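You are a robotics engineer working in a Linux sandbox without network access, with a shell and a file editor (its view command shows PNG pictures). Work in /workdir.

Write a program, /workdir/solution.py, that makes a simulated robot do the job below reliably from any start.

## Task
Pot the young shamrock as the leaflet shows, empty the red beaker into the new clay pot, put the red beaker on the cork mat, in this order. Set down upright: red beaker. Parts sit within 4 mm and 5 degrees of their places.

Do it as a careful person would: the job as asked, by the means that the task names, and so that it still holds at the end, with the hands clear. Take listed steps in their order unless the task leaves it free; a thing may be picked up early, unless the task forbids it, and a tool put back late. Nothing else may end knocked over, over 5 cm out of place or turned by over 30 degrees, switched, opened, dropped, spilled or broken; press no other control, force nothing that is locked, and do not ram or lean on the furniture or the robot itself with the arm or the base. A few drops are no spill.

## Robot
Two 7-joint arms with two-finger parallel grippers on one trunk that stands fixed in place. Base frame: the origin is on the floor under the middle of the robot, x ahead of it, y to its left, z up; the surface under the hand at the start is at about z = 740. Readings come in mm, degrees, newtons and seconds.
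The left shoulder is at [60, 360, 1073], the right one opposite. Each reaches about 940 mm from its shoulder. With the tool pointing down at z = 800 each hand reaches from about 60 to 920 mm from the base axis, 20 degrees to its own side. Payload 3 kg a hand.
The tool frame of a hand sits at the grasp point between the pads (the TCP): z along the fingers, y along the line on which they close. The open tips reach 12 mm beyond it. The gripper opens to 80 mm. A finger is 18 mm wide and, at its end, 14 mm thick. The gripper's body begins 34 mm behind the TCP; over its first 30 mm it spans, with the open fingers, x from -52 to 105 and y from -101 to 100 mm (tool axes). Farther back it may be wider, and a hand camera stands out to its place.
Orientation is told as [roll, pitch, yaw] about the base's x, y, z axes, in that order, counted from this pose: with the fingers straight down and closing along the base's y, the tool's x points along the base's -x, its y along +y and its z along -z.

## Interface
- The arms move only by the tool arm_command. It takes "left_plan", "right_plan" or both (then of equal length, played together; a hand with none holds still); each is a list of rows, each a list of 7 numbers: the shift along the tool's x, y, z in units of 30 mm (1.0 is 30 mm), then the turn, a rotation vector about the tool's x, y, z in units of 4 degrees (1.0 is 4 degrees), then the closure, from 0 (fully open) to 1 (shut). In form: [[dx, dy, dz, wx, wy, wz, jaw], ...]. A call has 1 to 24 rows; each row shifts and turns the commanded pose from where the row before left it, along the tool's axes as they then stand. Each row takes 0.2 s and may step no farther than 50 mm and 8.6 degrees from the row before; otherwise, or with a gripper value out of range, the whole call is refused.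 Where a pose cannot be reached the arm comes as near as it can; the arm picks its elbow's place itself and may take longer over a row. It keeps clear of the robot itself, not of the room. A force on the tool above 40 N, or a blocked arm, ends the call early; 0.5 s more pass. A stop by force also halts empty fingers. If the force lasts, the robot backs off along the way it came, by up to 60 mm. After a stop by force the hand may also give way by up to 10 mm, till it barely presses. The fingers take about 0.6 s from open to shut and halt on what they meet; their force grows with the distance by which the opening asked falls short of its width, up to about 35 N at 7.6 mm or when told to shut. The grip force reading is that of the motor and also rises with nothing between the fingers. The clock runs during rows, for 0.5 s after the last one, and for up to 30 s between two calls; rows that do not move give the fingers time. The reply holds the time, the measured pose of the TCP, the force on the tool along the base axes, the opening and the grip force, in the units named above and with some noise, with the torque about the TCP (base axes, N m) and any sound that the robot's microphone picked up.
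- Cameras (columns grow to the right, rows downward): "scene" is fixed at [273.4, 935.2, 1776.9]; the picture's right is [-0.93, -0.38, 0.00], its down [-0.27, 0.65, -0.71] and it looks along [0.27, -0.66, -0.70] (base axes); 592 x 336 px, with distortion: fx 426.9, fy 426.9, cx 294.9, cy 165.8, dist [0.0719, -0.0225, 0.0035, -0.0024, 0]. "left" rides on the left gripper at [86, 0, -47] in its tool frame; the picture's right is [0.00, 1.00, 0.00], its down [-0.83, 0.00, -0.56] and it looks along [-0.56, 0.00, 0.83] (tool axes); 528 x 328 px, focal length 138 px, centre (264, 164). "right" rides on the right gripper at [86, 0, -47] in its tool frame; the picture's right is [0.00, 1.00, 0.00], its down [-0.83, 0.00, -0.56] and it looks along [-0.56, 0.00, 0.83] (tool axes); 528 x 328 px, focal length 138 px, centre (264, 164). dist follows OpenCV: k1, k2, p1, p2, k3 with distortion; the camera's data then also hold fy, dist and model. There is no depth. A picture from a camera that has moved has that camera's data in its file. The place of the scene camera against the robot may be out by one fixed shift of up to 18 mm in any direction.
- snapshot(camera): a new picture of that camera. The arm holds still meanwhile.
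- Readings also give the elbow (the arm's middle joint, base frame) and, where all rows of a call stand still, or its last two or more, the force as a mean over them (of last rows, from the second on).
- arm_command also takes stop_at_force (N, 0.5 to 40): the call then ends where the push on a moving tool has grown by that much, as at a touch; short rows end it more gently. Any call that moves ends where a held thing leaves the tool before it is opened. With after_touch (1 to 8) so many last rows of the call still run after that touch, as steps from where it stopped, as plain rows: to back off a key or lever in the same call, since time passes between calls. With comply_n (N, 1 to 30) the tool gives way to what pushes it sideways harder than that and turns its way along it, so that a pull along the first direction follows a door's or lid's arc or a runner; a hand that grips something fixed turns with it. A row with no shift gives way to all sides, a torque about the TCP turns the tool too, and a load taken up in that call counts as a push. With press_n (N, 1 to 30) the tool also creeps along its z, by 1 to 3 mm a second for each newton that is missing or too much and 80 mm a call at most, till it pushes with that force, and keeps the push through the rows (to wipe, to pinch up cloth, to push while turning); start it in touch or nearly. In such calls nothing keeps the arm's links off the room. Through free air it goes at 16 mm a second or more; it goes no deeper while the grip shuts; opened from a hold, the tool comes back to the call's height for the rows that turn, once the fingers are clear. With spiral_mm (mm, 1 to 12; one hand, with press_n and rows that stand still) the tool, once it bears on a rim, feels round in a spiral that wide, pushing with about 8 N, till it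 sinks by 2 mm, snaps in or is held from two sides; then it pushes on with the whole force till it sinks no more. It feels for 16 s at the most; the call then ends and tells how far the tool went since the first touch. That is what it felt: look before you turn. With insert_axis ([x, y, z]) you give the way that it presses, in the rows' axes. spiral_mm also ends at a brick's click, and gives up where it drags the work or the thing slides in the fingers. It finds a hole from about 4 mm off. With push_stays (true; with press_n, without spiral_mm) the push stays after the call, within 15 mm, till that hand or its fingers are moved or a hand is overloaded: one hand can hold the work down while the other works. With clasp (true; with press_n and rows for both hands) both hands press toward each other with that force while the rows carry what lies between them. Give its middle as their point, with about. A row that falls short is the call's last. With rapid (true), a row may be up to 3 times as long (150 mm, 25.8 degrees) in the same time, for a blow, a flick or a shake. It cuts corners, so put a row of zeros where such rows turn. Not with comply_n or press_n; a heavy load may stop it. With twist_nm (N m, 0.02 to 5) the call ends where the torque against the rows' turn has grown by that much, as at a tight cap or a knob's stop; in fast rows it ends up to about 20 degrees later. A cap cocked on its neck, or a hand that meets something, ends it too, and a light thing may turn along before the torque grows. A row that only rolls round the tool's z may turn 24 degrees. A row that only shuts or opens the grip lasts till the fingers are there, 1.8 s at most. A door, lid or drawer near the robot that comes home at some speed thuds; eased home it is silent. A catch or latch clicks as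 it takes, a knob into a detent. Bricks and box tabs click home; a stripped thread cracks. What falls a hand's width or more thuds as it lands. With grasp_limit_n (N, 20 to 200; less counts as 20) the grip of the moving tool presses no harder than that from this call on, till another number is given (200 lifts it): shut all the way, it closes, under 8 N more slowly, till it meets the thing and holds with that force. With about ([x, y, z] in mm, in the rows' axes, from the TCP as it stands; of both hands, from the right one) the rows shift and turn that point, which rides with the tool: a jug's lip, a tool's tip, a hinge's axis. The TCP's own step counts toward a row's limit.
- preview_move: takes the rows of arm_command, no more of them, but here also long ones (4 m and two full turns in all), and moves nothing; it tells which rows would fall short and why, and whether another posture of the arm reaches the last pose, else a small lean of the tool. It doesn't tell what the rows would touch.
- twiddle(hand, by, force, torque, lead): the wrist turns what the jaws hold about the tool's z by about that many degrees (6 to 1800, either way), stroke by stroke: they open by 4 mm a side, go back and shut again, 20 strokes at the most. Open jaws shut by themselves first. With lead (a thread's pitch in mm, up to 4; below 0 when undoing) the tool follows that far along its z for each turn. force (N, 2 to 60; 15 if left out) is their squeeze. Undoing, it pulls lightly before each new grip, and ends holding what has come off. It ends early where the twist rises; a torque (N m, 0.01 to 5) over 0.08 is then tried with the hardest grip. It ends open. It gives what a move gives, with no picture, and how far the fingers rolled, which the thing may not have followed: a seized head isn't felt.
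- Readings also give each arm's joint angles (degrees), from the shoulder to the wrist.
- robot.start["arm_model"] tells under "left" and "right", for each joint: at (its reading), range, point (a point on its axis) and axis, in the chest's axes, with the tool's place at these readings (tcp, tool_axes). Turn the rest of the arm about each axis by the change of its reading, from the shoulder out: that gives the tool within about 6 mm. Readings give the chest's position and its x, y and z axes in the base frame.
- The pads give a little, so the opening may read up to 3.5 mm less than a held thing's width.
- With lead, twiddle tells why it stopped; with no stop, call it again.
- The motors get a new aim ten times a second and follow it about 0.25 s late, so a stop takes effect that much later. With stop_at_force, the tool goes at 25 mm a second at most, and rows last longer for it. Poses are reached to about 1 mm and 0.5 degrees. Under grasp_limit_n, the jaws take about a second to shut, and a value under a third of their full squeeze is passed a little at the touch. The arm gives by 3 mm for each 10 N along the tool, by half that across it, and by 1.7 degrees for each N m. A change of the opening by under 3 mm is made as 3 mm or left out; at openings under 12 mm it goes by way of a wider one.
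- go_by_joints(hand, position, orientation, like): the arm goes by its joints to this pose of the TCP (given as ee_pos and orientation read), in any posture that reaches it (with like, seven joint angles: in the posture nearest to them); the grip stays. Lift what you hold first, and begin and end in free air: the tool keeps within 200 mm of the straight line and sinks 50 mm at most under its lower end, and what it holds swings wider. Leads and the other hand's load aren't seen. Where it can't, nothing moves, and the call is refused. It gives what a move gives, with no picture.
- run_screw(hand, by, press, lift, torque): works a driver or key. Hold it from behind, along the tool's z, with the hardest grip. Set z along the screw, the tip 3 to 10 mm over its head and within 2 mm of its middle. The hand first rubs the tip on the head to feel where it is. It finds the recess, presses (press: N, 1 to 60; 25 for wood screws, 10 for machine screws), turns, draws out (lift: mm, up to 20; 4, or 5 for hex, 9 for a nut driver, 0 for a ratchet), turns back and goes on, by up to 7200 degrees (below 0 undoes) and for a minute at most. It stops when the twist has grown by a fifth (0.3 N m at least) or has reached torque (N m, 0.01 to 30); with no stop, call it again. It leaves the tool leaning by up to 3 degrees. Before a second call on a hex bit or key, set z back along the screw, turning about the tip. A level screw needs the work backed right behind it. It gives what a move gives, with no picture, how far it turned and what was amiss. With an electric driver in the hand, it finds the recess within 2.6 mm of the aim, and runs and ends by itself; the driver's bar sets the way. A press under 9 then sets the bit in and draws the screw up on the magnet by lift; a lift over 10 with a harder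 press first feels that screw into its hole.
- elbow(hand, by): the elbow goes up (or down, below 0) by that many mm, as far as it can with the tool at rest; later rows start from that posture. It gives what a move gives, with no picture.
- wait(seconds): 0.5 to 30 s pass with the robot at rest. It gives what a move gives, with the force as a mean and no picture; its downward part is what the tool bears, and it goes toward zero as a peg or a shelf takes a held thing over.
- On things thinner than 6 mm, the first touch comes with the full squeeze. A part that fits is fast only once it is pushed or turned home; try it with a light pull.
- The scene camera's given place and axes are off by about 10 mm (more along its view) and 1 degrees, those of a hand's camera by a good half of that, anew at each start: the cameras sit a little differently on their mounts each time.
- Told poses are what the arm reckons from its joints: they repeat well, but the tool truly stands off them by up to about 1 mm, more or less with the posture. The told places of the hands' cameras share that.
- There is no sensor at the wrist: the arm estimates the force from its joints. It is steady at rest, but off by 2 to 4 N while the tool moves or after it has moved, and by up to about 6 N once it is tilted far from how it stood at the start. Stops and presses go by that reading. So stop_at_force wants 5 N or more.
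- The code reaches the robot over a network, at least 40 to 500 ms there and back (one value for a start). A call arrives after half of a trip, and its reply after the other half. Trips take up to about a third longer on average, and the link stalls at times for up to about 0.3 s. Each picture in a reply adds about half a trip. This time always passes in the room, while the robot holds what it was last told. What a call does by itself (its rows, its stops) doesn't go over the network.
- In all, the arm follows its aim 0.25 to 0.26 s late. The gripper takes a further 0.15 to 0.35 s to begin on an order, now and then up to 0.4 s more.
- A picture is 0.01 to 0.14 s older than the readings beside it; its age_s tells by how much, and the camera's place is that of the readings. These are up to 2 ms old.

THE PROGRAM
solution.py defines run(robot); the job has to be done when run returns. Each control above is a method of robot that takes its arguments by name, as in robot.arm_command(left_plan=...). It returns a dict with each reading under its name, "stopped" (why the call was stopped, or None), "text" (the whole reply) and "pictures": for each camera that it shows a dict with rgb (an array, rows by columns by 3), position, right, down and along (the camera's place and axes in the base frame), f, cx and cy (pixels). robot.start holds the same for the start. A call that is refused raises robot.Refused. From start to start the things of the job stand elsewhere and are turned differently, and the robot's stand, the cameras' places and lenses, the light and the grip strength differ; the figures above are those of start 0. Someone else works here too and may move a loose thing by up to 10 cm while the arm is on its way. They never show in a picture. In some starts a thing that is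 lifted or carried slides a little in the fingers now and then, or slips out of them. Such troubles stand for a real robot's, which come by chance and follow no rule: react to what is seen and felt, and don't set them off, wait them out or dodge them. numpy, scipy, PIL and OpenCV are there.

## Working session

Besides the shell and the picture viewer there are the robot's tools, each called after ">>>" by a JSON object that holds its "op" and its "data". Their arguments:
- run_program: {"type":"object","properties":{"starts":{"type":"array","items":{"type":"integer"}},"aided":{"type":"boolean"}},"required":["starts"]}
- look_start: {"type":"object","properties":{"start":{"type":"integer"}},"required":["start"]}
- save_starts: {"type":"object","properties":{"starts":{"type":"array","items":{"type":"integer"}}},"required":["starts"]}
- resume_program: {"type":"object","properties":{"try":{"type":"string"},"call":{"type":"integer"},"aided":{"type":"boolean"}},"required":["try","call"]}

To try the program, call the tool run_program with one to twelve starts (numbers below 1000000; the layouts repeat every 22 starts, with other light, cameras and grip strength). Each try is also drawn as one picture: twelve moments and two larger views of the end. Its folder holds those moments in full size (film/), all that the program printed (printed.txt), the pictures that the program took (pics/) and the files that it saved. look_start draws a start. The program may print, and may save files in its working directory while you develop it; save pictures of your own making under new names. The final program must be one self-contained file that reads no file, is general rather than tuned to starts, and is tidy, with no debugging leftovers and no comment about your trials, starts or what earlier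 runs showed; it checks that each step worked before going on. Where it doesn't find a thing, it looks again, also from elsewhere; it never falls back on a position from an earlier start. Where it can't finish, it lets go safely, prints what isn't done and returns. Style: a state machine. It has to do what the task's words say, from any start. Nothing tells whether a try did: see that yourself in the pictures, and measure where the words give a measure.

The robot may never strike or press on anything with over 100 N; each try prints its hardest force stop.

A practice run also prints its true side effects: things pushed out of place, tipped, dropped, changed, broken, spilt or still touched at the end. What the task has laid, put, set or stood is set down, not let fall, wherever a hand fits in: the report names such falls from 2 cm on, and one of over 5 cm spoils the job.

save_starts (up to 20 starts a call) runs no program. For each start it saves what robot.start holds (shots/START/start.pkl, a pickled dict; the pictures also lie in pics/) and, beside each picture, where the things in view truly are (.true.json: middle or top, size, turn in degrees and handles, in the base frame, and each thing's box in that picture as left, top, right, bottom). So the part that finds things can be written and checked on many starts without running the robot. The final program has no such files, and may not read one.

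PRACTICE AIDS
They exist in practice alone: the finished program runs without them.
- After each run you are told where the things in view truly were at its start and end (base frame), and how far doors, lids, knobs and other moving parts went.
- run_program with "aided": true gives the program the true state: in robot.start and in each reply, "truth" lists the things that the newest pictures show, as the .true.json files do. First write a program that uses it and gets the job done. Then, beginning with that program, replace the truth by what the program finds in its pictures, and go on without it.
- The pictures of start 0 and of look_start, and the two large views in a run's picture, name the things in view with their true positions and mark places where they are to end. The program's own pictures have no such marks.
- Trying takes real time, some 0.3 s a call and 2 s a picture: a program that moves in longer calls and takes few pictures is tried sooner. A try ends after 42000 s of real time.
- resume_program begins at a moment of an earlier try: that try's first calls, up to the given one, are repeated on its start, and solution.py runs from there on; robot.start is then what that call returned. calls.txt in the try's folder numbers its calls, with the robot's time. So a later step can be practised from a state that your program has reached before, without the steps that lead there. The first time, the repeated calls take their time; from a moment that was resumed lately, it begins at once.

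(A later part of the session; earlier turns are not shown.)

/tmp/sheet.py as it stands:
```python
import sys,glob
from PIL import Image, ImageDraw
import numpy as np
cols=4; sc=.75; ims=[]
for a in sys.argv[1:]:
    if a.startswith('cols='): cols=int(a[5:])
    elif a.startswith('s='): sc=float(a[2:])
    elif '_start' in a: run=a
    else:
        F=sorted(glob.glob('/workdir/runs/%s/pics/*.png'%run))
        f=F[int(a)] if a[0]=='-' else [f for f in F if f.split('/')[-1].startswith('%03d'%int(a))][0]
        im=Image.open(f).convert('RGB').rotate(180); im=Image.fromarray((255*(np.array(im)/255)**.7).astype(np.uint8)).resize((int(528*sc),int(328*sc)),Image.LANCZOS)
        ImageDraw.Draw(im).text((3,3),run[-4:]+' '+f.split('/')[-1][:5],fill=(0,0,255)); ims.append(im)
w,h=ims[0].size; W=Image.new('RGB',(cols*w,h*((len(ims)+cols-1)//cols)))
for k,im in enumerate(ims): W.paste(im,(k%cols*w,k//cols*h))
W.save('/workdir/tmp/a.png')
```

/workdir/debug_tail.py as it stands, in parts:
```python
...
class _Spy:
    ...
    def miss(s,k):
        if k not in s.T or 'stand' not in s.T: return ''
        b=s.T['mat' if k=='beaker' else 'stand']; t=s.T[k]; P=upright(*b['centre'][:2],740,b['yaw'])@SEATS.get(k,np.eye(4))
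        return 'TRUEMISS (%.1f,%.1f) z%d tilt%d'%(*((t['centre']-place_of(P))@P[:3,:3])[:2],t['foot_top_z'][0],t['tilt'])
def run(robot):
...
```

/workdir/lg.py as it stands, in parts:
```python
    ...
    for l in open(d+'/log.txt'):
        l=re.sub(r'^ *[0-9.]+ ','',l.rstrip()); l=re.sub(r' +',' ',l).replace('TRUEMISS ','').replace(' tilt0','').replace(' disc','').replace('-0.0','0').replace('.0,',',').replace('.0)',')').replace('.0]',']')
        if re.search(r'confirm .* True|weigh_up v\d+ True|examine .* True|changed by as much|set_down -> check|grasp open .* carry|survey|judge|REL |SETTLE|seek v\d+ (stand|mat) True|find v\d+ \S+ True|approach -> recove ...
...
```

>>> {"op": "run_program", "data": {"starts": [1066,2024,2025,2026,2027,2028], "aided": true}}

```text
start 1066: the program ran to its end; ended at 807 s after 451 calls; force stops 0; side effects: none; picture: runs/183_start1066/film.png
truly, at the start (base frame, mm): wooden pot stand middle [811.0, -80.0, 750.0], turned -161.0 degrees; yellow name label middle [648.0, -86.0, 769.0], turned -95.0 degrees; glazed saucer middle [614.0, 257.0, 753.0], turned -95.0 degrees; new clay pot middle [815.0, 277.0, 783.0], turned 168.0 degrees; drainage disc middle [599.0, 392.0, 746.0], turned 75.0 degrees; coir disc middle [842.0, 442.0, 747.0], turned 24.0 degrees; young shamrock middle [781.0, -320.0, 763.0], turned 138.0 degrees; red beaker middle [557.0, -79.0, 810.0], turned -76.0 degrees; cork mat top [616.0, -222.0, 745.0], turned -95.0 degrees; first young leaf tuft middle [755.0, -307.0, 830.0], turned to 0.0 degrees (shut -45.0, open 60.0); second young leaf tuft middle [763.0, -341.0, 834.0], turned to 0.0 degrees (shut -45.0, open 60.0); fifth young leaf tuft middle [785.0, -293.0,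 834.0], turned to 0.0 degrees (shut -45.0, open 60.0); third young leaf tuft middle [795.0, -342.0, 838.0], turned to 0.0 degrees (shut -45.0, open 60.0); cork mat middle [616.0, -222.0, 743.0], turned -95.0 degrees; fourth young leaf tuft middle [807.0, -315.0, 836.0], turned to 0.0 degrees (shut -45.0, open 60.0); little label block middle [648.0, -86.0, 750.0], turned -95.0 degrees
truly, at the end (base frame, mm): wooden pot stand middle [811.0, -80.0, 750.0], turned -161.0 degrees; yellow name label middle [784.0, 3.0, 769.0], turned -161.0 degrees; glazed saucer middle [816.0, -96.0, 759.0], turned -138.0 degrees; new clay pot middle [817.0, -95.0, 795.0], turned 69.0 degrees; young shamrock middle [818.0, -95.0, 807.0], turned 136.0 degrees; red beaker middle [616.0, -221.0, 816.0], turned -99.0 degrees; cork mat top [616.0, -222.0, 745.0], turned -95.0 degrees
truly, parts that move: first young leaf tuft turns from -45 (shut) to 60 (open) degrees: 0 at the start, -2.8 to 0 on the way, -0.6 at the end; second young leaf tuft turns from -45 (shut) to 60 (open) degrees: 0 at the start, -20.8 to 0 on the way, -0.5 at the end; fifth young leaf tuft turns from -45 (shut) to 60 (open) degrees: 0 at the start, -30.6 to 0 on the way, -0.6 at the end; third young leaf tuft turns from -45 (shut) to 60 (open) degrees: 0 at the start, 0 to 0.7 on the way, 0.4 at the end; fourth young leaf tuft turns from -45 (shut) to 60 (open) degrees: 0 at the start, 0 to 0.1 on the way, 0 at the end

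start 2024: the program ran to its end; ended at 952 s after 495 calls; force stops 0; side effects: none; picture: runs/183_start2024/film.png
truly, at the start (base frame, mm): wooden pot stand middle [799.0, -62.0, 750.0], turned -110.0 degrees; yellow name label middle [611.0, -185.0, 769.0], turned -66.0 degrees; glazed saucer middle [638.0, 170.0, 753.0], turned -9.0 degrees; new clay pot middle [815.0, 155.0, 783.0], turned -90.0 degrees; drainage disc middle [842.0, 308.0, 746.0], turned -101.0 degrees; coir disc middle [613.0, 445.0, 747.0], turned 102.0 degrees; young shamrock middle [736.0, -260.0, 763.0], turned -36.0 degrees; red beaker middle [878.0, -312.0, 810.0], turned -62.0 degrees; cork mat top [658.0, -388.0, 745.0], turned 8.0 degrees; fourth young leaf tuft middle [711.0, -268.0, 836.0], turned to 0.0 degrees (shut -45.0, open 60.0); third young leaf tuft middle [720.0, -239.0, 838.0], turned to 0.0 degrees (shut -45.0, open 60.0); fifth young leaf tuft middle [735.0, -287.0, 834.0], turned to 0.0 degrees (shut -45.0, open 60.0); second young leaf tuft middle [752.0, -237.0, 834.0], turned to 0.0 degrees (shut -45.0, open 60.0); first young leaf tuft middle [764.0, -270.0, 830.0], turned to 0.0 degrees (shut -45.0, open 60.0); little label block middle [611.0, -185.0, 750.0], turned -66.0 degrees; cork mat middle [658.0, -388.0, 743.0], turned 8.0 degrees
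truly, at the end (base frame, mm): wooden pot stand middle [801.0, -61.0, 750.0], turned -136.0 degrees; yellow name label middle [740.0, 1.0, 769.0], turned -136.0 degrees; glazed saucer middle [814.0, -74.0, 759.0], turned -22.0 degrees; new clay pot middle [812.0, -72.0, 795.0], turned -101.0 degrees; young shamrock middle [814.0, -72.0, 807.0], turned -15.0 degrees; red beaker middle [659.0, -388.0, 816.0], turned -141.0 degrees; cork mat top [658.0, -388.0, 745.0], turned 8.0 degrees
truly, parts that move: fourth young leaf tuft turns from -45 (shut) to 60 (open) degrees: 0 at the start, -11.1 to 0 on the way, -0.6 at the end; third young leaf tuft turns from -45 (shut) to 60 (open) degrees: 0 at the start, 0 to 0.2 on the way, 0.2 at the end; fifth young leaf tuft turns from -45 (shut) to 60 (open) degrees: 0 at the start, 0 to 0 on the way, -0 at the end; second young leaf tuft turns from -45 (shut) to 60 (open) degrees: 0 at the start, -21.7 to 0 on the way, -0.7 at the end; first young leaf tuft turns from -45 (shut) to 60 (open) degrees: 0 at the start, 0 to 0 on the way, -0 at the end

start 2025: the program ran to its end; ended at 733 s after 351 calls; force stops 0; side effects: none; picture: runs/183_start2025/film.png
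truly, at the start (base frame, mm): wooden pot stand middle [815.0, -55.0, 750.0], turned -97.0 degrees; yellow name label middle [632.0, -222.0, 769.0], turned -104.0 degrees; glazed saucer middle [592.0, 110.0, 753.0], turned 177.0 degrees; new clay pot middle [826.0, 201.0, 783.0], turned -81.0 degrees; drainage disc middle [592.0, 292.0, 746.0], turned -47.0 degrees; coir disc middle [780.0, 340.0, 747.0], turned 86.0 degrees; young shamrock middle [804.0, -223.0, 763.0], turned 8.0 degrees; red beaker middle [842.0, -348.0, 810.0], turned -130.0 degrees; cork mat top [652.0, -360.0, 745.0], turned 30.0 degrees; third young leaf tuft middle [779.0, -219.0, 838.0], turned to 0.0 degrees (shut -45.0, open 60.0); fourth young leaf tuft middle [791.0, -246.0, 836.0], turned to 0.0 degrees (shut -45.0, open 60.0); second young leaf tuft middle [800.0, -196.0, 834.0], turned to 0.0 degrees (shut -45.0, open 60.0); fifth young leaf tuft middle [823.0, -243.0, 834.0], turned to 0.0 degrees (shut -45.0, open 60.0)
truly, at the end (base frame, mm): wooden pot stand middle [789.0, -70.0, 750.0], turned -97.0 degrees; yellow name label middle [702.0, -60.0, 769.0], turned -97.0 degrees; glazed saucer middle [805.0, -73.0, 759.0], turned 171.0 degrees; new clay pot middle [805.0, -72.0, 795.0], turned -107.0 degrees; young shamrock middle [805.0, -72.0, 807.0], turned 9.0 degrees; red beaker middle [653.0, -360.0, 816.0], turned -119.0 degrees; cork mat top [652.0, -360.0, 745.0], turned 30.0 degrees
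truly, parts that move: third young leaf tuft turns from -45 (shut) to 60 (open) degrees: 0 at the start, 0 to 1.5 on the way, 0.7 at the end; fourth young leaf tuft turns from -45 (shut) to 60 (open) degrees: 0 at the start, -12.4 to 0 on the way, -0.7 at the end; second young leaf tuft turns from -45 (shut) to 60 (open) degrees: 0 at the start, -21 to 0 on the way, -0.6 at the end; fifth young leaf tuft turns from -45 (shut) to 60 (open) degrees: 0 at the start, 0 to 0 on the way, -0 at the end; first young leaf tuft turns from -45 (shut) to 60 (open) degrees: 0 at the start, 0 to 0 on the way, -0 at the end

start 2026: the program ran to its end; ended at 799 s after 402 calls; force stops 0; side effects: none; picture: runs/183_start2026/film.png
truly, at the start (base frame, mm): wooden pot stand middle [787.0, 32.0, 750.0], turned 7.0 degrees; yellow name label middle [623.0, -75.0, 769.0], turned -109.0 degrees; glazed saucer middle [629.0, 288.0, 753.0], turned 36.0 degrees; new clay pot middle [857.0, 389.0, 783.0], turned 113.0 degrees; drainage disc middle [569.0, 468.0, 746.0], turned 135.0 degrees; coir disc middle [691.0, 504.0, 747.0], turned -70.0 degrees; young shamrock middle [805.0, -151.0, 763.0], turned 12.0 degrees; red beaker middle [783.0, -391.0, 810.0], turned 35.0 degrees; cork mat top [647.0, -246.0, 745.0], turned -43.0 degrees; third young leaf tuft middle [780.0, -150.0, 838.0], turned to 0.0 degrees (shut -45.0, open 60.0); fourth young leaf tuft middle [794.0, -176.0, 836.0], turned to 0.0 degrees (shut -45.0, open 60.0); second young leaf tuft middle [799.0, -124.0, 834.0], turned to 0.0 degrees (shut -45.0, open 60.0); fifth young leaf tuft middle [825.0, -170.0, 834.0], turned to 0.0 degrees (shut -45.0, open 60.0); cork mat middle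 [647.0, -246.0, 743.0], turned -43.0 degrees; first young leaf tuft middle [831.0, -138.0, 830.0], turned to 0.0 degrees (shut -45.0, open 60.0); little label block middle [623.0, -75.0, 750.0], turned -109.0 degrees
truly, at the end (base frame, mm): wooden pot stand middle [787.0, 32.0, 750.0], turned 7.0 degrees; yellow name label middle [798.0, -54.0, 769.0], turned 7.0 degrees; glazed saucer middle [786.0, 49.0, 759.0], turned 44.0 degrees; new clay pot middle [787.0, 48.0, 795.0], turned 107.0 degrees; coir disc middle [788.0, 47.0, 777.0], turned -103.0 degrees; young shamrock middle [787.0, 49.0, 807.0], turned 21.0 degrees; red beaker middle [647.0, -248.0, 816.0], turned 39.0 degrees; cork mat top [647.0, -247.0, 745.0], turned -43.0 degrees
truly, parts that move: third young leaf tuft turns from -45 (shut) to 60 (open) degrees: 0 at the start, 0 to 0.2 on the way, 0.2 at the end; fourth young leaf tuft turns from -45 (shut) to 60 (open) degrees: 0 at the start, -12.1 to 0 on the way, -0.7 at the end; second young leaf tuft turns from -45 (shut) to 60 (open) degrees: 0 at the start, -21.1 to 0 on the way, -0.5 at the end; fifth young leaf tuft turns from -45 (shut) to 60 (open) degrees: 0 at the start, 0 to 0 on the way, -0 at the end; first young leaf tuft turns from -45 (shut) to 60 (open) degrees: 0 at the start, 0 to 0 on the way, 0 at the end

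start 2027: the program ran to its end; ended at 783 s after 433 calls; force stops 0; side effects: none; picture: runs/183_start2027/film.png
truly, at the start (base frame, mm): wooden pot stand middle [741.0, 21.0, 750.0], turned -89.0 degrees; yellow name label middle [632.0, -127.0, 769.0], turned -100.0 degrees; glazed saucer middle [639.0, 272.0, 753.0], turned -81.0 degrees; new clay pot middle [852.0, 247.0, 783.0], turned -76.0 degrees; drainage disc middle [782.0, 441.0, 746.0], turned -102.0 degrees; coir disc middle [615.0, 434.0, 747.0], turned 7.0 degrees; young shamrock middle [670.0, -422.0, 763.0], turned 180.0 degrees; red beaker middle [753.0, -165.0, 810.0], turned 157.0 degrees; cork mat top [625.0, -265.0, 745.0], turned -118.0 degrees; fifth young leaf tuft middle [655.0, -399.0, 834.0], turned to 0.0 degrees (shut -45.0, open 60.0); little label block middle [632.0, -127.0, 750.0], turned -100.0 degrees; fourth young leaf tuft middle [686.0, -400.0, 836.0], turned to 0.0 degrees (shut -45.0, open 60.0); first young leaf tuft middle [642.0, -430.0, 830.0], turned to 0.0 degrees (shut -45.0, open 60.0); cork mat middle [625.0, -265.0, 743.0], turned -118.0 degrees; third young leaf tuft middle [695.0, -429.0, 838.0], turned to 0.0 degrees (shut -45.0, open 60.0); second young leaf tuft middle [671.0, -450.0, 834.0], turned to 0.0 degrees (shut -45.0, open 60.0)
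truly, at the end (base frame, mm): wooden pot stand middle [741.0, 21.0, 750.0], turned -89.0 degrees; yellow name label middle [654.0, 19.0, 769.0], turned -89.0 degrees; glazed saucer middle [758.0, 19.0, 759.0], turned -93.0 degrees; new clay pot middle [757.0, 20.0, 795.0], turned -86.0 degrees; young shamrock middle [759.0, 21.0, 807.0], turned 81.0 degrees; red beaker middle [627.0, -267.0, 816.0], turned -7.0 degrees; cork mat top [625.0, -265.0, 745.0], turned -118.0 degrees
truly, parts that move: fifth young leaf tuft turns from -45 (shut) to 60 (open) degrees: 0 at the start, -40.1 to 0 on the way, -0.6 at the end; fourth young leaf tuft turns from -45 (shut) to 60 (open) degrees: 0 at the start, -13.8 to 0.4 on the way, 0 at the end; first young leaf tuft turns from -45 (shut) to 60 (open) degrees: 0 at the start, -2.3 to 0.5 on the way, -0.7 at the end; third young leaf tuft turns from -45 (shut) to 60 (open) degrees: 0 at the start, -0.7 to 0.8 on the way, -0.4 at the end; second young leaf tuft turns from -45 (shut) to 60 (open) degrees: 0 at the start, -21.6 to 1.5 on the way, -0.5 at the end

start 2028: the program ran to its end; ended at 776 s after 453 calls; force stops 0; side effects: none; picture: runs/183_start2028/film.png
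truly, at the start (base frame, mm): wooden pot stand middle [677.0, 42.0, 750.0], turned -63.0 degrees; yellow name label middle [623.0, -138.0, 769.0], turned -99.0 degrees; glazed saucer middle [651.0, 270.0, 753.0], turned -168.0 degrees; new clay pot middle [854.0, 396.0, 783.0], turned 87.0 degrees; drainage disc middle [583.0, 439.0, 746.0], turned -116.0 degrees; coir disc middle [717.0, 411.0, 747.0], turned 50.0 degrees; young shamrock middle [745.0, -314.0, 763.0], turned 125.0 degrees; red beaker middle [787.0, -162.0, 810.0], turned 85.0 degrees; cork mat top [589.0, -290.0, 745.0], turned -87.0 degrees; first young leaf tuft middle [722.0, -296.0, 830.0], turned to 0.0 degrees (shut -45.0, open 60.0); second young leaf tuft middle [723.0, -330.0, 834.0], turned to 0.0 degrees (shut -45.0, open 60.0); fifth young leaf tuft middle [754.0, -288.0, 834.0], turned to 0.0 degrees (shut -45.0, open 60.0); third young leaf tuft middle [754.0, -338.0, 838.0], turned to 0.0 degrees (shut -45.0, open 60.0); fourth young leaf tuft middle [772.0, -314.0, 836.0], turned to 0.0 degrees (shut -45.0, open 60.0); cork mat middle [589.0, -290.0, 743.0], turned -87.0 degrees; little label block middle [623.0, -138.0, 750.0], turned -99.0 degrees
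truly, at the end (base frame, mm): wooden pot stand middle [677.0, 42.0, 750.0], turned -63.0 degrees; yellow name label middle [623.0, -137.0, 769.0], turned -100.0 degrees; glazed saucer middle [691.0, 50.0, 760.0], turned 159.0 degrees; new clay pot middle [701.0, 52.0, 795.0], turned 47.0 degrees; drainage disc middle [697.0, 56.0, 765.0], turned -140.0 degrees; coir disc middle [709.0, 48.0, 781.0], turned -5.0 degrees; young shamrock middle [727.0, 42.0, 810.0], turned 179.0 degrees; red beaker middle [787.0, -162.0, 810.0], turned 85.0 degrees; cork mat top [589.0, -290.0, 745.0], turned -87.0 degrees
truly, parts that move: first young leaf tuft turns from -45 (shut) to 60 (open) degrees: 0 at the start, -18 to 0.6 on the way, -12.9 at the end; second young leaf tuft turns from -45 (shut) to 60 (open) degrees: 0 at the start, -17.2 to 9.3 on the way, -1.7 at the end; fifth young leaf tuft turns from -45 (shut) to 60 (open) degrees: 0 at the start, -28.4 to 0 on the way, -14.4 at the end; third young leaf tuft turns from -45 (shut) to 60 (open) degrees: 0 at the start, -3.3 to 0.1 on the way, -3.3 at the end; fourth young leaf tuft turns from -45 (shut) to 60 (open) degrees: 0 at the start, -6.7 to 0.2 on the way, -2.6 at the end
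Stopped: too many tries at the shamrock
shamrock: not done
label: not done
soil: not done
beaker: not done
```

```bash
cd /workdir; for d in runs/183_*; do echo $d; grep -h "STOP.*left the tool\|INSPECT\|END\|Trace\|recover\|doubted {'[^dc]" $d/log.txt | sed -E 's/^ *[0-9.]+ //; s/TRUEMISS //g; s/stopped in row.*\): //' | cut -c1-260; done
```

```text
runs/183_start1066
#451 END todo [] [] sauc (0.5,0.8) z746 tilt0 pot (-0.8,0.1) z752 tilt0 drai (0.5,0.8) z759 tilt0 coir (-1.7,0.5) z771 tilt0 sham (-1.7,0.5) z784 tilt0 labe (-1.5,0.2) z747 tilt0 beak (-1.0,-0.1) z746 tilt0
runs/183_start2024
#495 END todo [] [] sauc (-0.3,2.4) z746 tilt0 pot (-0.3,-0.4) z752 tilt0 drai (2.6,-0.4) z759 tilt0 coir (-1.0,0.2) z771 tilt0 sham (-1.7,0.9) z784 tilt0 labe (0.8,0.5) z747 tilt0 beak (1.0,-0.1) z746 tilt0
runs/183_start2025
#351 END todo [] [] sauc (1.0,0.2) z746 tilt0 pot (0.0,0.1) z752 tilt0 drai (-1.1,1.0) z759 tilt0 coir (-0.8,-1.0) z771 tilt0 sham (0.0,0.1) z784 tilt0 labe (0.7,-0.1) z747 tilt0 beak (0.9,-0.5) z746 tilt0
runs/183_start2026
#402 END todo [] [] sauc (1.1,1.0) z746 tilt0 pot (1.9,-0.1) z752 tilt0 drai (0.1,1.1) z759 tilt0 coir (2.8,-1.2) z771 tilt0 sham (2.1,0.9) z784 tilt0 labe (0.4,0.8) z747 tilt0 beak (0.7,-0.7) z746 tilt0
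runs/183_start2027
#30 approach -> recover 
#44 inspect v17 INSPECT saucer True s0.89/605 e(0.1,0.9,-0.9) 
#180    STOP arm_command the held thing left the tool; the commanded pose is now the 
#180 grasp open 21.7 -> recover intool [19.3 -3.5 14.3] 
#192 watch v55 doubted {'shamrock'} 
#221 watch v63 doubted {'pot'} 
#433 END todo [] [] sauc (2.3,1.0) z746 tilt0 pot (1.3,-0.0) z752 tilt0 drai (-0.7,0.0) z759 tilt0 coir (0.3,2.0) z771 tilt0 sham (0.3,2.0) z784 tilt0 labe (0.5,0.5) z747 tilt0 beak (0.8,2.7) z746 tilt0
runs/183_start2028
#77    STOP arm_command the held thing left the tool; the commanded pose is now the
#77 carry -> recover 
#90 inspect v33 INSPECT drainage disc True s0.84/233 e(-0.5,0.6,-0.5) 
#195 carry -> recover 
#207 watch v64 doubted {'shamrock'} 
#213 inspect v67 INSPECT shamrock True s1.70/5594 e(-1.9,0.7,-6.3 y-124 t57/66) 
#224 approach -> recover 
#234 watch v74 doubted {'shamrock'} 
#240 inspect v77 INSPECT shamrock True s1.75/7594 e(-6.7,0.1,-0.8 y-71 t62/66) 
#249 approach -> recover 
#260 inspect v86 INSPECT shamrock True s1.67/7688 e(-6.5,1.6,-4.3 y-70 t61/68) 
#267 approach -> recover 
#274 watch v92 doubted {'shamrock'} 
#280 inspect v95 INSPECT shamrock True s1.72/7643 e(-5.6,-1.2,-2.9 y-85 t63/67) 
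#289 approach -> recover 
#300 inspect v104 INSPECT shamrock True s1.70/7605 e(-3.7,-0.8,-7.5 y-106 t60/67) 
#307 approach -> recover 
#318 inspect v112 INSPECT shamrock True s1.64/8010 e(-3.4,0.2,-4.4 y-112 t63/70) 
#328 approach -> recover 
#339 inspect v120 INSPECT shamrock True s1.67/8049 e(-4.5,0.5,-5.3 y-117 t62/69) 
#346 approach -> recover 
#360 inspect v128 INSPECT shamrock True s1.63/7707 e(-4.4,0.0,-3.2 y-117 t66/68) 
#367 approach -> recover 
#378 inspect v136 INSPECT shamrock True s1.71/7711 e(-3.3,-0.4,-6.3 y-112 t60/67) 
#388 approach -> recover 
#402 inspect v144 INSPECT shamrock True s1.64/8014 e(-4.5,1.2,-4.9 y-112 t63/68) 
#414 approach -> recover 
#428 inspect v153 INSPECT shamrock True s1.64/8151 e(-4.6,1.3,-6.4 y-115 t61/68) 
#438 approach -> recover 
#445 watch v159 doubted {'shamrock'} 
#451 inspect v162 INSPECT shamrock True s1.69/8105 e(-5.0,1.3,-6.3 y-110 t61/67) 
#453 END todo ['shamrock', 'label', 'soil', 'soil', 'beaker'] [] sauc (-0.8,0.1) z746 tilt0 pot (2.0,9.9) z752 tilt0 drai (-3.4,8.2) z759 tilt0 coir (9.2,15.2) z765 tilt16 sham (22.7,28.6) z772 tilt67 labe (135.0,-41.9) z747 tilt0 beak (-117.5,204.4) z740 tilt
```

```bash
cd /workdir; sed -n '/== shamrock/,/#289/p' runs/183_start2028/log.txt | sed -E 's/^ *[0-9.]+ //; s/TRUEMISS //g; s/stopped in row (.).*\): /r\1 /; s/arm_command //; s/shamrock/S/g' | cut -c1-140 | head -70; P=$(ls runs/183_start2028/pics/*.png | sed 's/.*\///; s/_.*//'); python3 /tmp/sheet.py 183_start2028 cols=3 s=1 $(echo "$P" | sed -n '62,73p')
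```

```text
#178 choose == S: S right grip0 cost3  (0s cpu)
#183 confirm v56 S True s0.96/53 e(0.7,1.1,0.0 y-0) 
#185 confirm v57 S True s0.91/54 e(0.5,1.2,0.0 y-0) 
#187 confirm v58 S True s0.95/62 e(0.4,1.3,0.0 y-0) 
#189 confirm v59 S True s0.96/71 e(0.6,1.2,0.0 y-0) 
#193 weigh_up v60 True o35.3 priore(4.2,2.3,22.8 y-9) s0.49/71 e(-0.0,1.9,22.1 y-9 t1/0) 
#193 grasp open 35.3 -> carry intool [ 9.9 -4.9 22.3] 
#195 weigh_up v61 False o25.6 priore(-26.9,15.9,15.8 y-4 t0/20) s0.49/71 e(24.0,-349.1,-80.9 y-42 t1/20) 
#195 carry -> recover 
#196    MOVED coir disc [690.0, 50.0, 777.0] [10. -5.  5.] yaw 1.0 tilt 16 tcp [-13.   2. 187.] -> [-13.   2. 187.]
#196    MOVED S [717.0, 35.0, 866.0] [ -3.   2. -55.] yaw -345.0 tilt 66 tcp [-40.  17.  98.] -> [-40.  17.  98.]
#205 find v63 S True 0.36 s0.46/26 e(-52.7,29.9,-4.7 y178 t0/66) 
#207 watch v64 doubted {'S'} 
#207 examine v64 S False 0.00 e(-50.3,30.3,-4.7 y108 t0/66) 
#207 find v64 S False 0.21 s0.38/52 e(-227.1,229.5,-48.0 y178 t0/66) 
#213 inspect v67 INSPECT S True s1.70/5594 e(-1.9,0.7,-6.3 y-124 t57/66) 
#213 seek v67 S True e(-1.9,0.7,-6.3 y-124 t57/66) 
#213 choose == S: S left grip103 cost5 ASIDE [620. 260. 740.] (3s cpu)
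#217 confirm v68 S True s0.28/25 e(-1.7,0.6,-6.3 y-124 t57/66) 
#219 confirm v69 S True s0.35/17 e(-1.8,0.6,-6.3 y-124 t57/66) 
#221 confirm v70 S True s0.00/0 e(-1.9,0.7,-6.3 y-124 t57/66) 
#223 confirm v71 S True s0.00/0 e(-1.9,0.7,-6.3 y-124 t57/66) 
#224    STOP r4 the force on the tool changed by as much as was asked; the c
#224    MOVED pot [690.0, 50.0, 795.0] [7. 3. 0.] yaw 1.0 tilt 0 tcp [-15.   9.  79.] -> [-11.   8.  62.]
#224    MOVED drainage disc [690.0, 51.0, 765.0] [6. 3. 0.] yaw 2.0 tilt 0 tcp [-15.   8. 109.] -> [-11.   7.  92.]
#224    MOVED coir disc [700.0, 45.0, 782.0] [ 6.  3. -1.] yaw 2.0 tilt 14 tcp [-25.  14.  92.] -> [-21.  13.  76.]
#224    MOVED S [714.0, 37.0, 811.0] [8. 7. 0.] yaw 336.0 tilt 69 tcp [-39.  22.  63.] -> [-35.  21.  46.]
#224 approach -> recover 
#232 find v73 S True 0.33 s0.45/38 e(-62.3,18.8,4.1 y-141 t0/66) 
#234 watch v74 doubted {'S'} 
#234 examine v74 S False 0.00 e(-55.8,19.2,4.1 y145 t0/66) 
#234 find v74 S False 0.14 s0.40/68 e(-234.0,-38.0,-48.0 y-141 t0/66) 
#240 inspect v77 INSPECT S True s1.75/7594 e(-6.7,0.1,-0.8 y-71 t62/66) 
#240 seek v77 S True e(-6.7,0.1,-0.8 y-71 t62/66) 
#240 choose == S: S left grip103 cost5 ASIDE [620. 260. 740.] (3s cpu)
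#242 confirm v78 S True s0.27/26 e(-6.4,-0.2,-0.8 y-71 t62/66) 
#244 confirm v79 S True s0.05/19 e(-6.7,0.1,-0.8 y-71 t62/66) 
#246 confirm v80 S True s0.00/0 e(-6.7,0.1,-0.8 y-71 t62/66) 
#248 confirm v81 S True s0.00/0 e(-6.7,0.1,-0.8 y-71 t62/66) 
#249    STOP r4 the force on the tool changed by as much as was asked; the c
#249    MOVED pot [697.0, 53.0, 795.0] [ 4. -3.  0.] yaw -2.0 tilt 0 tcp [-28.   6.  80.] -> [-24.   6.  66.]
#249    MOVED drainage disc [696.0, 54.0, 765.0] [ 3. -3.  0.] yaw -3.0 tilt 0 tcp [-27.   4. 110.] -> [-23.   5.  96.]
#249    MOVED coir disc [706.0, 48.0, 782.0] [ 3. -4. -1.] yaw -3.0 tilt 13 tcp [-37.  10.  94.] -> [-33.  11.  79.]
#249    MOVED S [723.0, 43.0, 811.0] [ 3. -5.  0.] yaw 3.0 tilt 69 tcp [-54.  16.  64.] -> [-50.  16.  50.]
#249 approach -> recover 
#254 find v83 S False 0.28 s0.49/53 e(-62.3,21.7,11.6 y-139 t0/68) 
#254 find v83 S False 0.12 s0.32/69 e(-236.7,210.2,-48.0 y-139 t0/68) 
#260 inspect v86 INSPECT S True s1.67/7688 e(-6.5,1.6,-4.3 y-70 t61/68) 
#260 seek v86 S True e(-6.5,1.6,-4.3 y-70 t61/68) 
#260 choose == S: S left grip103 cost5 ASIDE [620. 260. 740.] (3s cpu)
#262 confirm v87 S True s0.15/26 e(-6.3,1.7,-4.3 y-70 t61/68) 
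#264 confirm v88 S True s0.00/0 e(-6.5,1.6,-4.3 y-70 t61/68) 
#266 confirm v89 S True s0.00/0 e(-6.5,1.6,-4.3 y-70 t61/68) 
#267    STOP r3 the force on the tool changed by as much as was asked; the c
#267 approach -> recover 
#272 find v91 S True 0.31 s0.64/53 e(-63.7,18.1,7.5 y-155 t0/67) 
#274 watch v92 doubted {'S'} 
#274 examine v92 S False 0.00 e(-56.3,18.3,7.5 y134 t0/67) 
#274 find v92 S False 0.09 s0.54/26 e(-236.6,201.0,-48.0 y-155 t0/67) 
#280 inspect v95 INSPECT S True s1.72/7643 e(-5.6,-1.2,-2.9 y-85 t63/67) 
#280 seek v95 S True e(-5.6,-1.2,-2.9 y-85 t63/67) 
#280 choose == S: S left grip103 cost5 ASIDE [620. 260. 740.] (3s cpu)
#282 confirm v96 S True s0.23/26 e(-5.4,-1.5,-2.9 y-85 t63/67) 
#284 confirm v97 S True s0.06/18 e(-5.5,-1.2,-2.9 y-85 t63/67) 
#286 confirm v98 S True s0.00/0 e(-5.6,-1.2,-2.9 y-85 t63/67) 
#288 confirm v99 S True s0.00/0 e(-5.6,-1.2,-2.9 y-85 t63/67) 
#289    STOP r4 the force on the tool changed by as much as was asked; the c
#300 choose == S: S left grip103 cost5 ASIDE [620. 260. 740.] (3s cpu)
#302 confirm v105 S True s0.12/26 e(-3.7,-0.9,-7.5 y-106 t60/67) 
#304 confirm v106 S True s0.00/0 e(-3.7,-0.8,-7.5 y-106 t60/67) 
```

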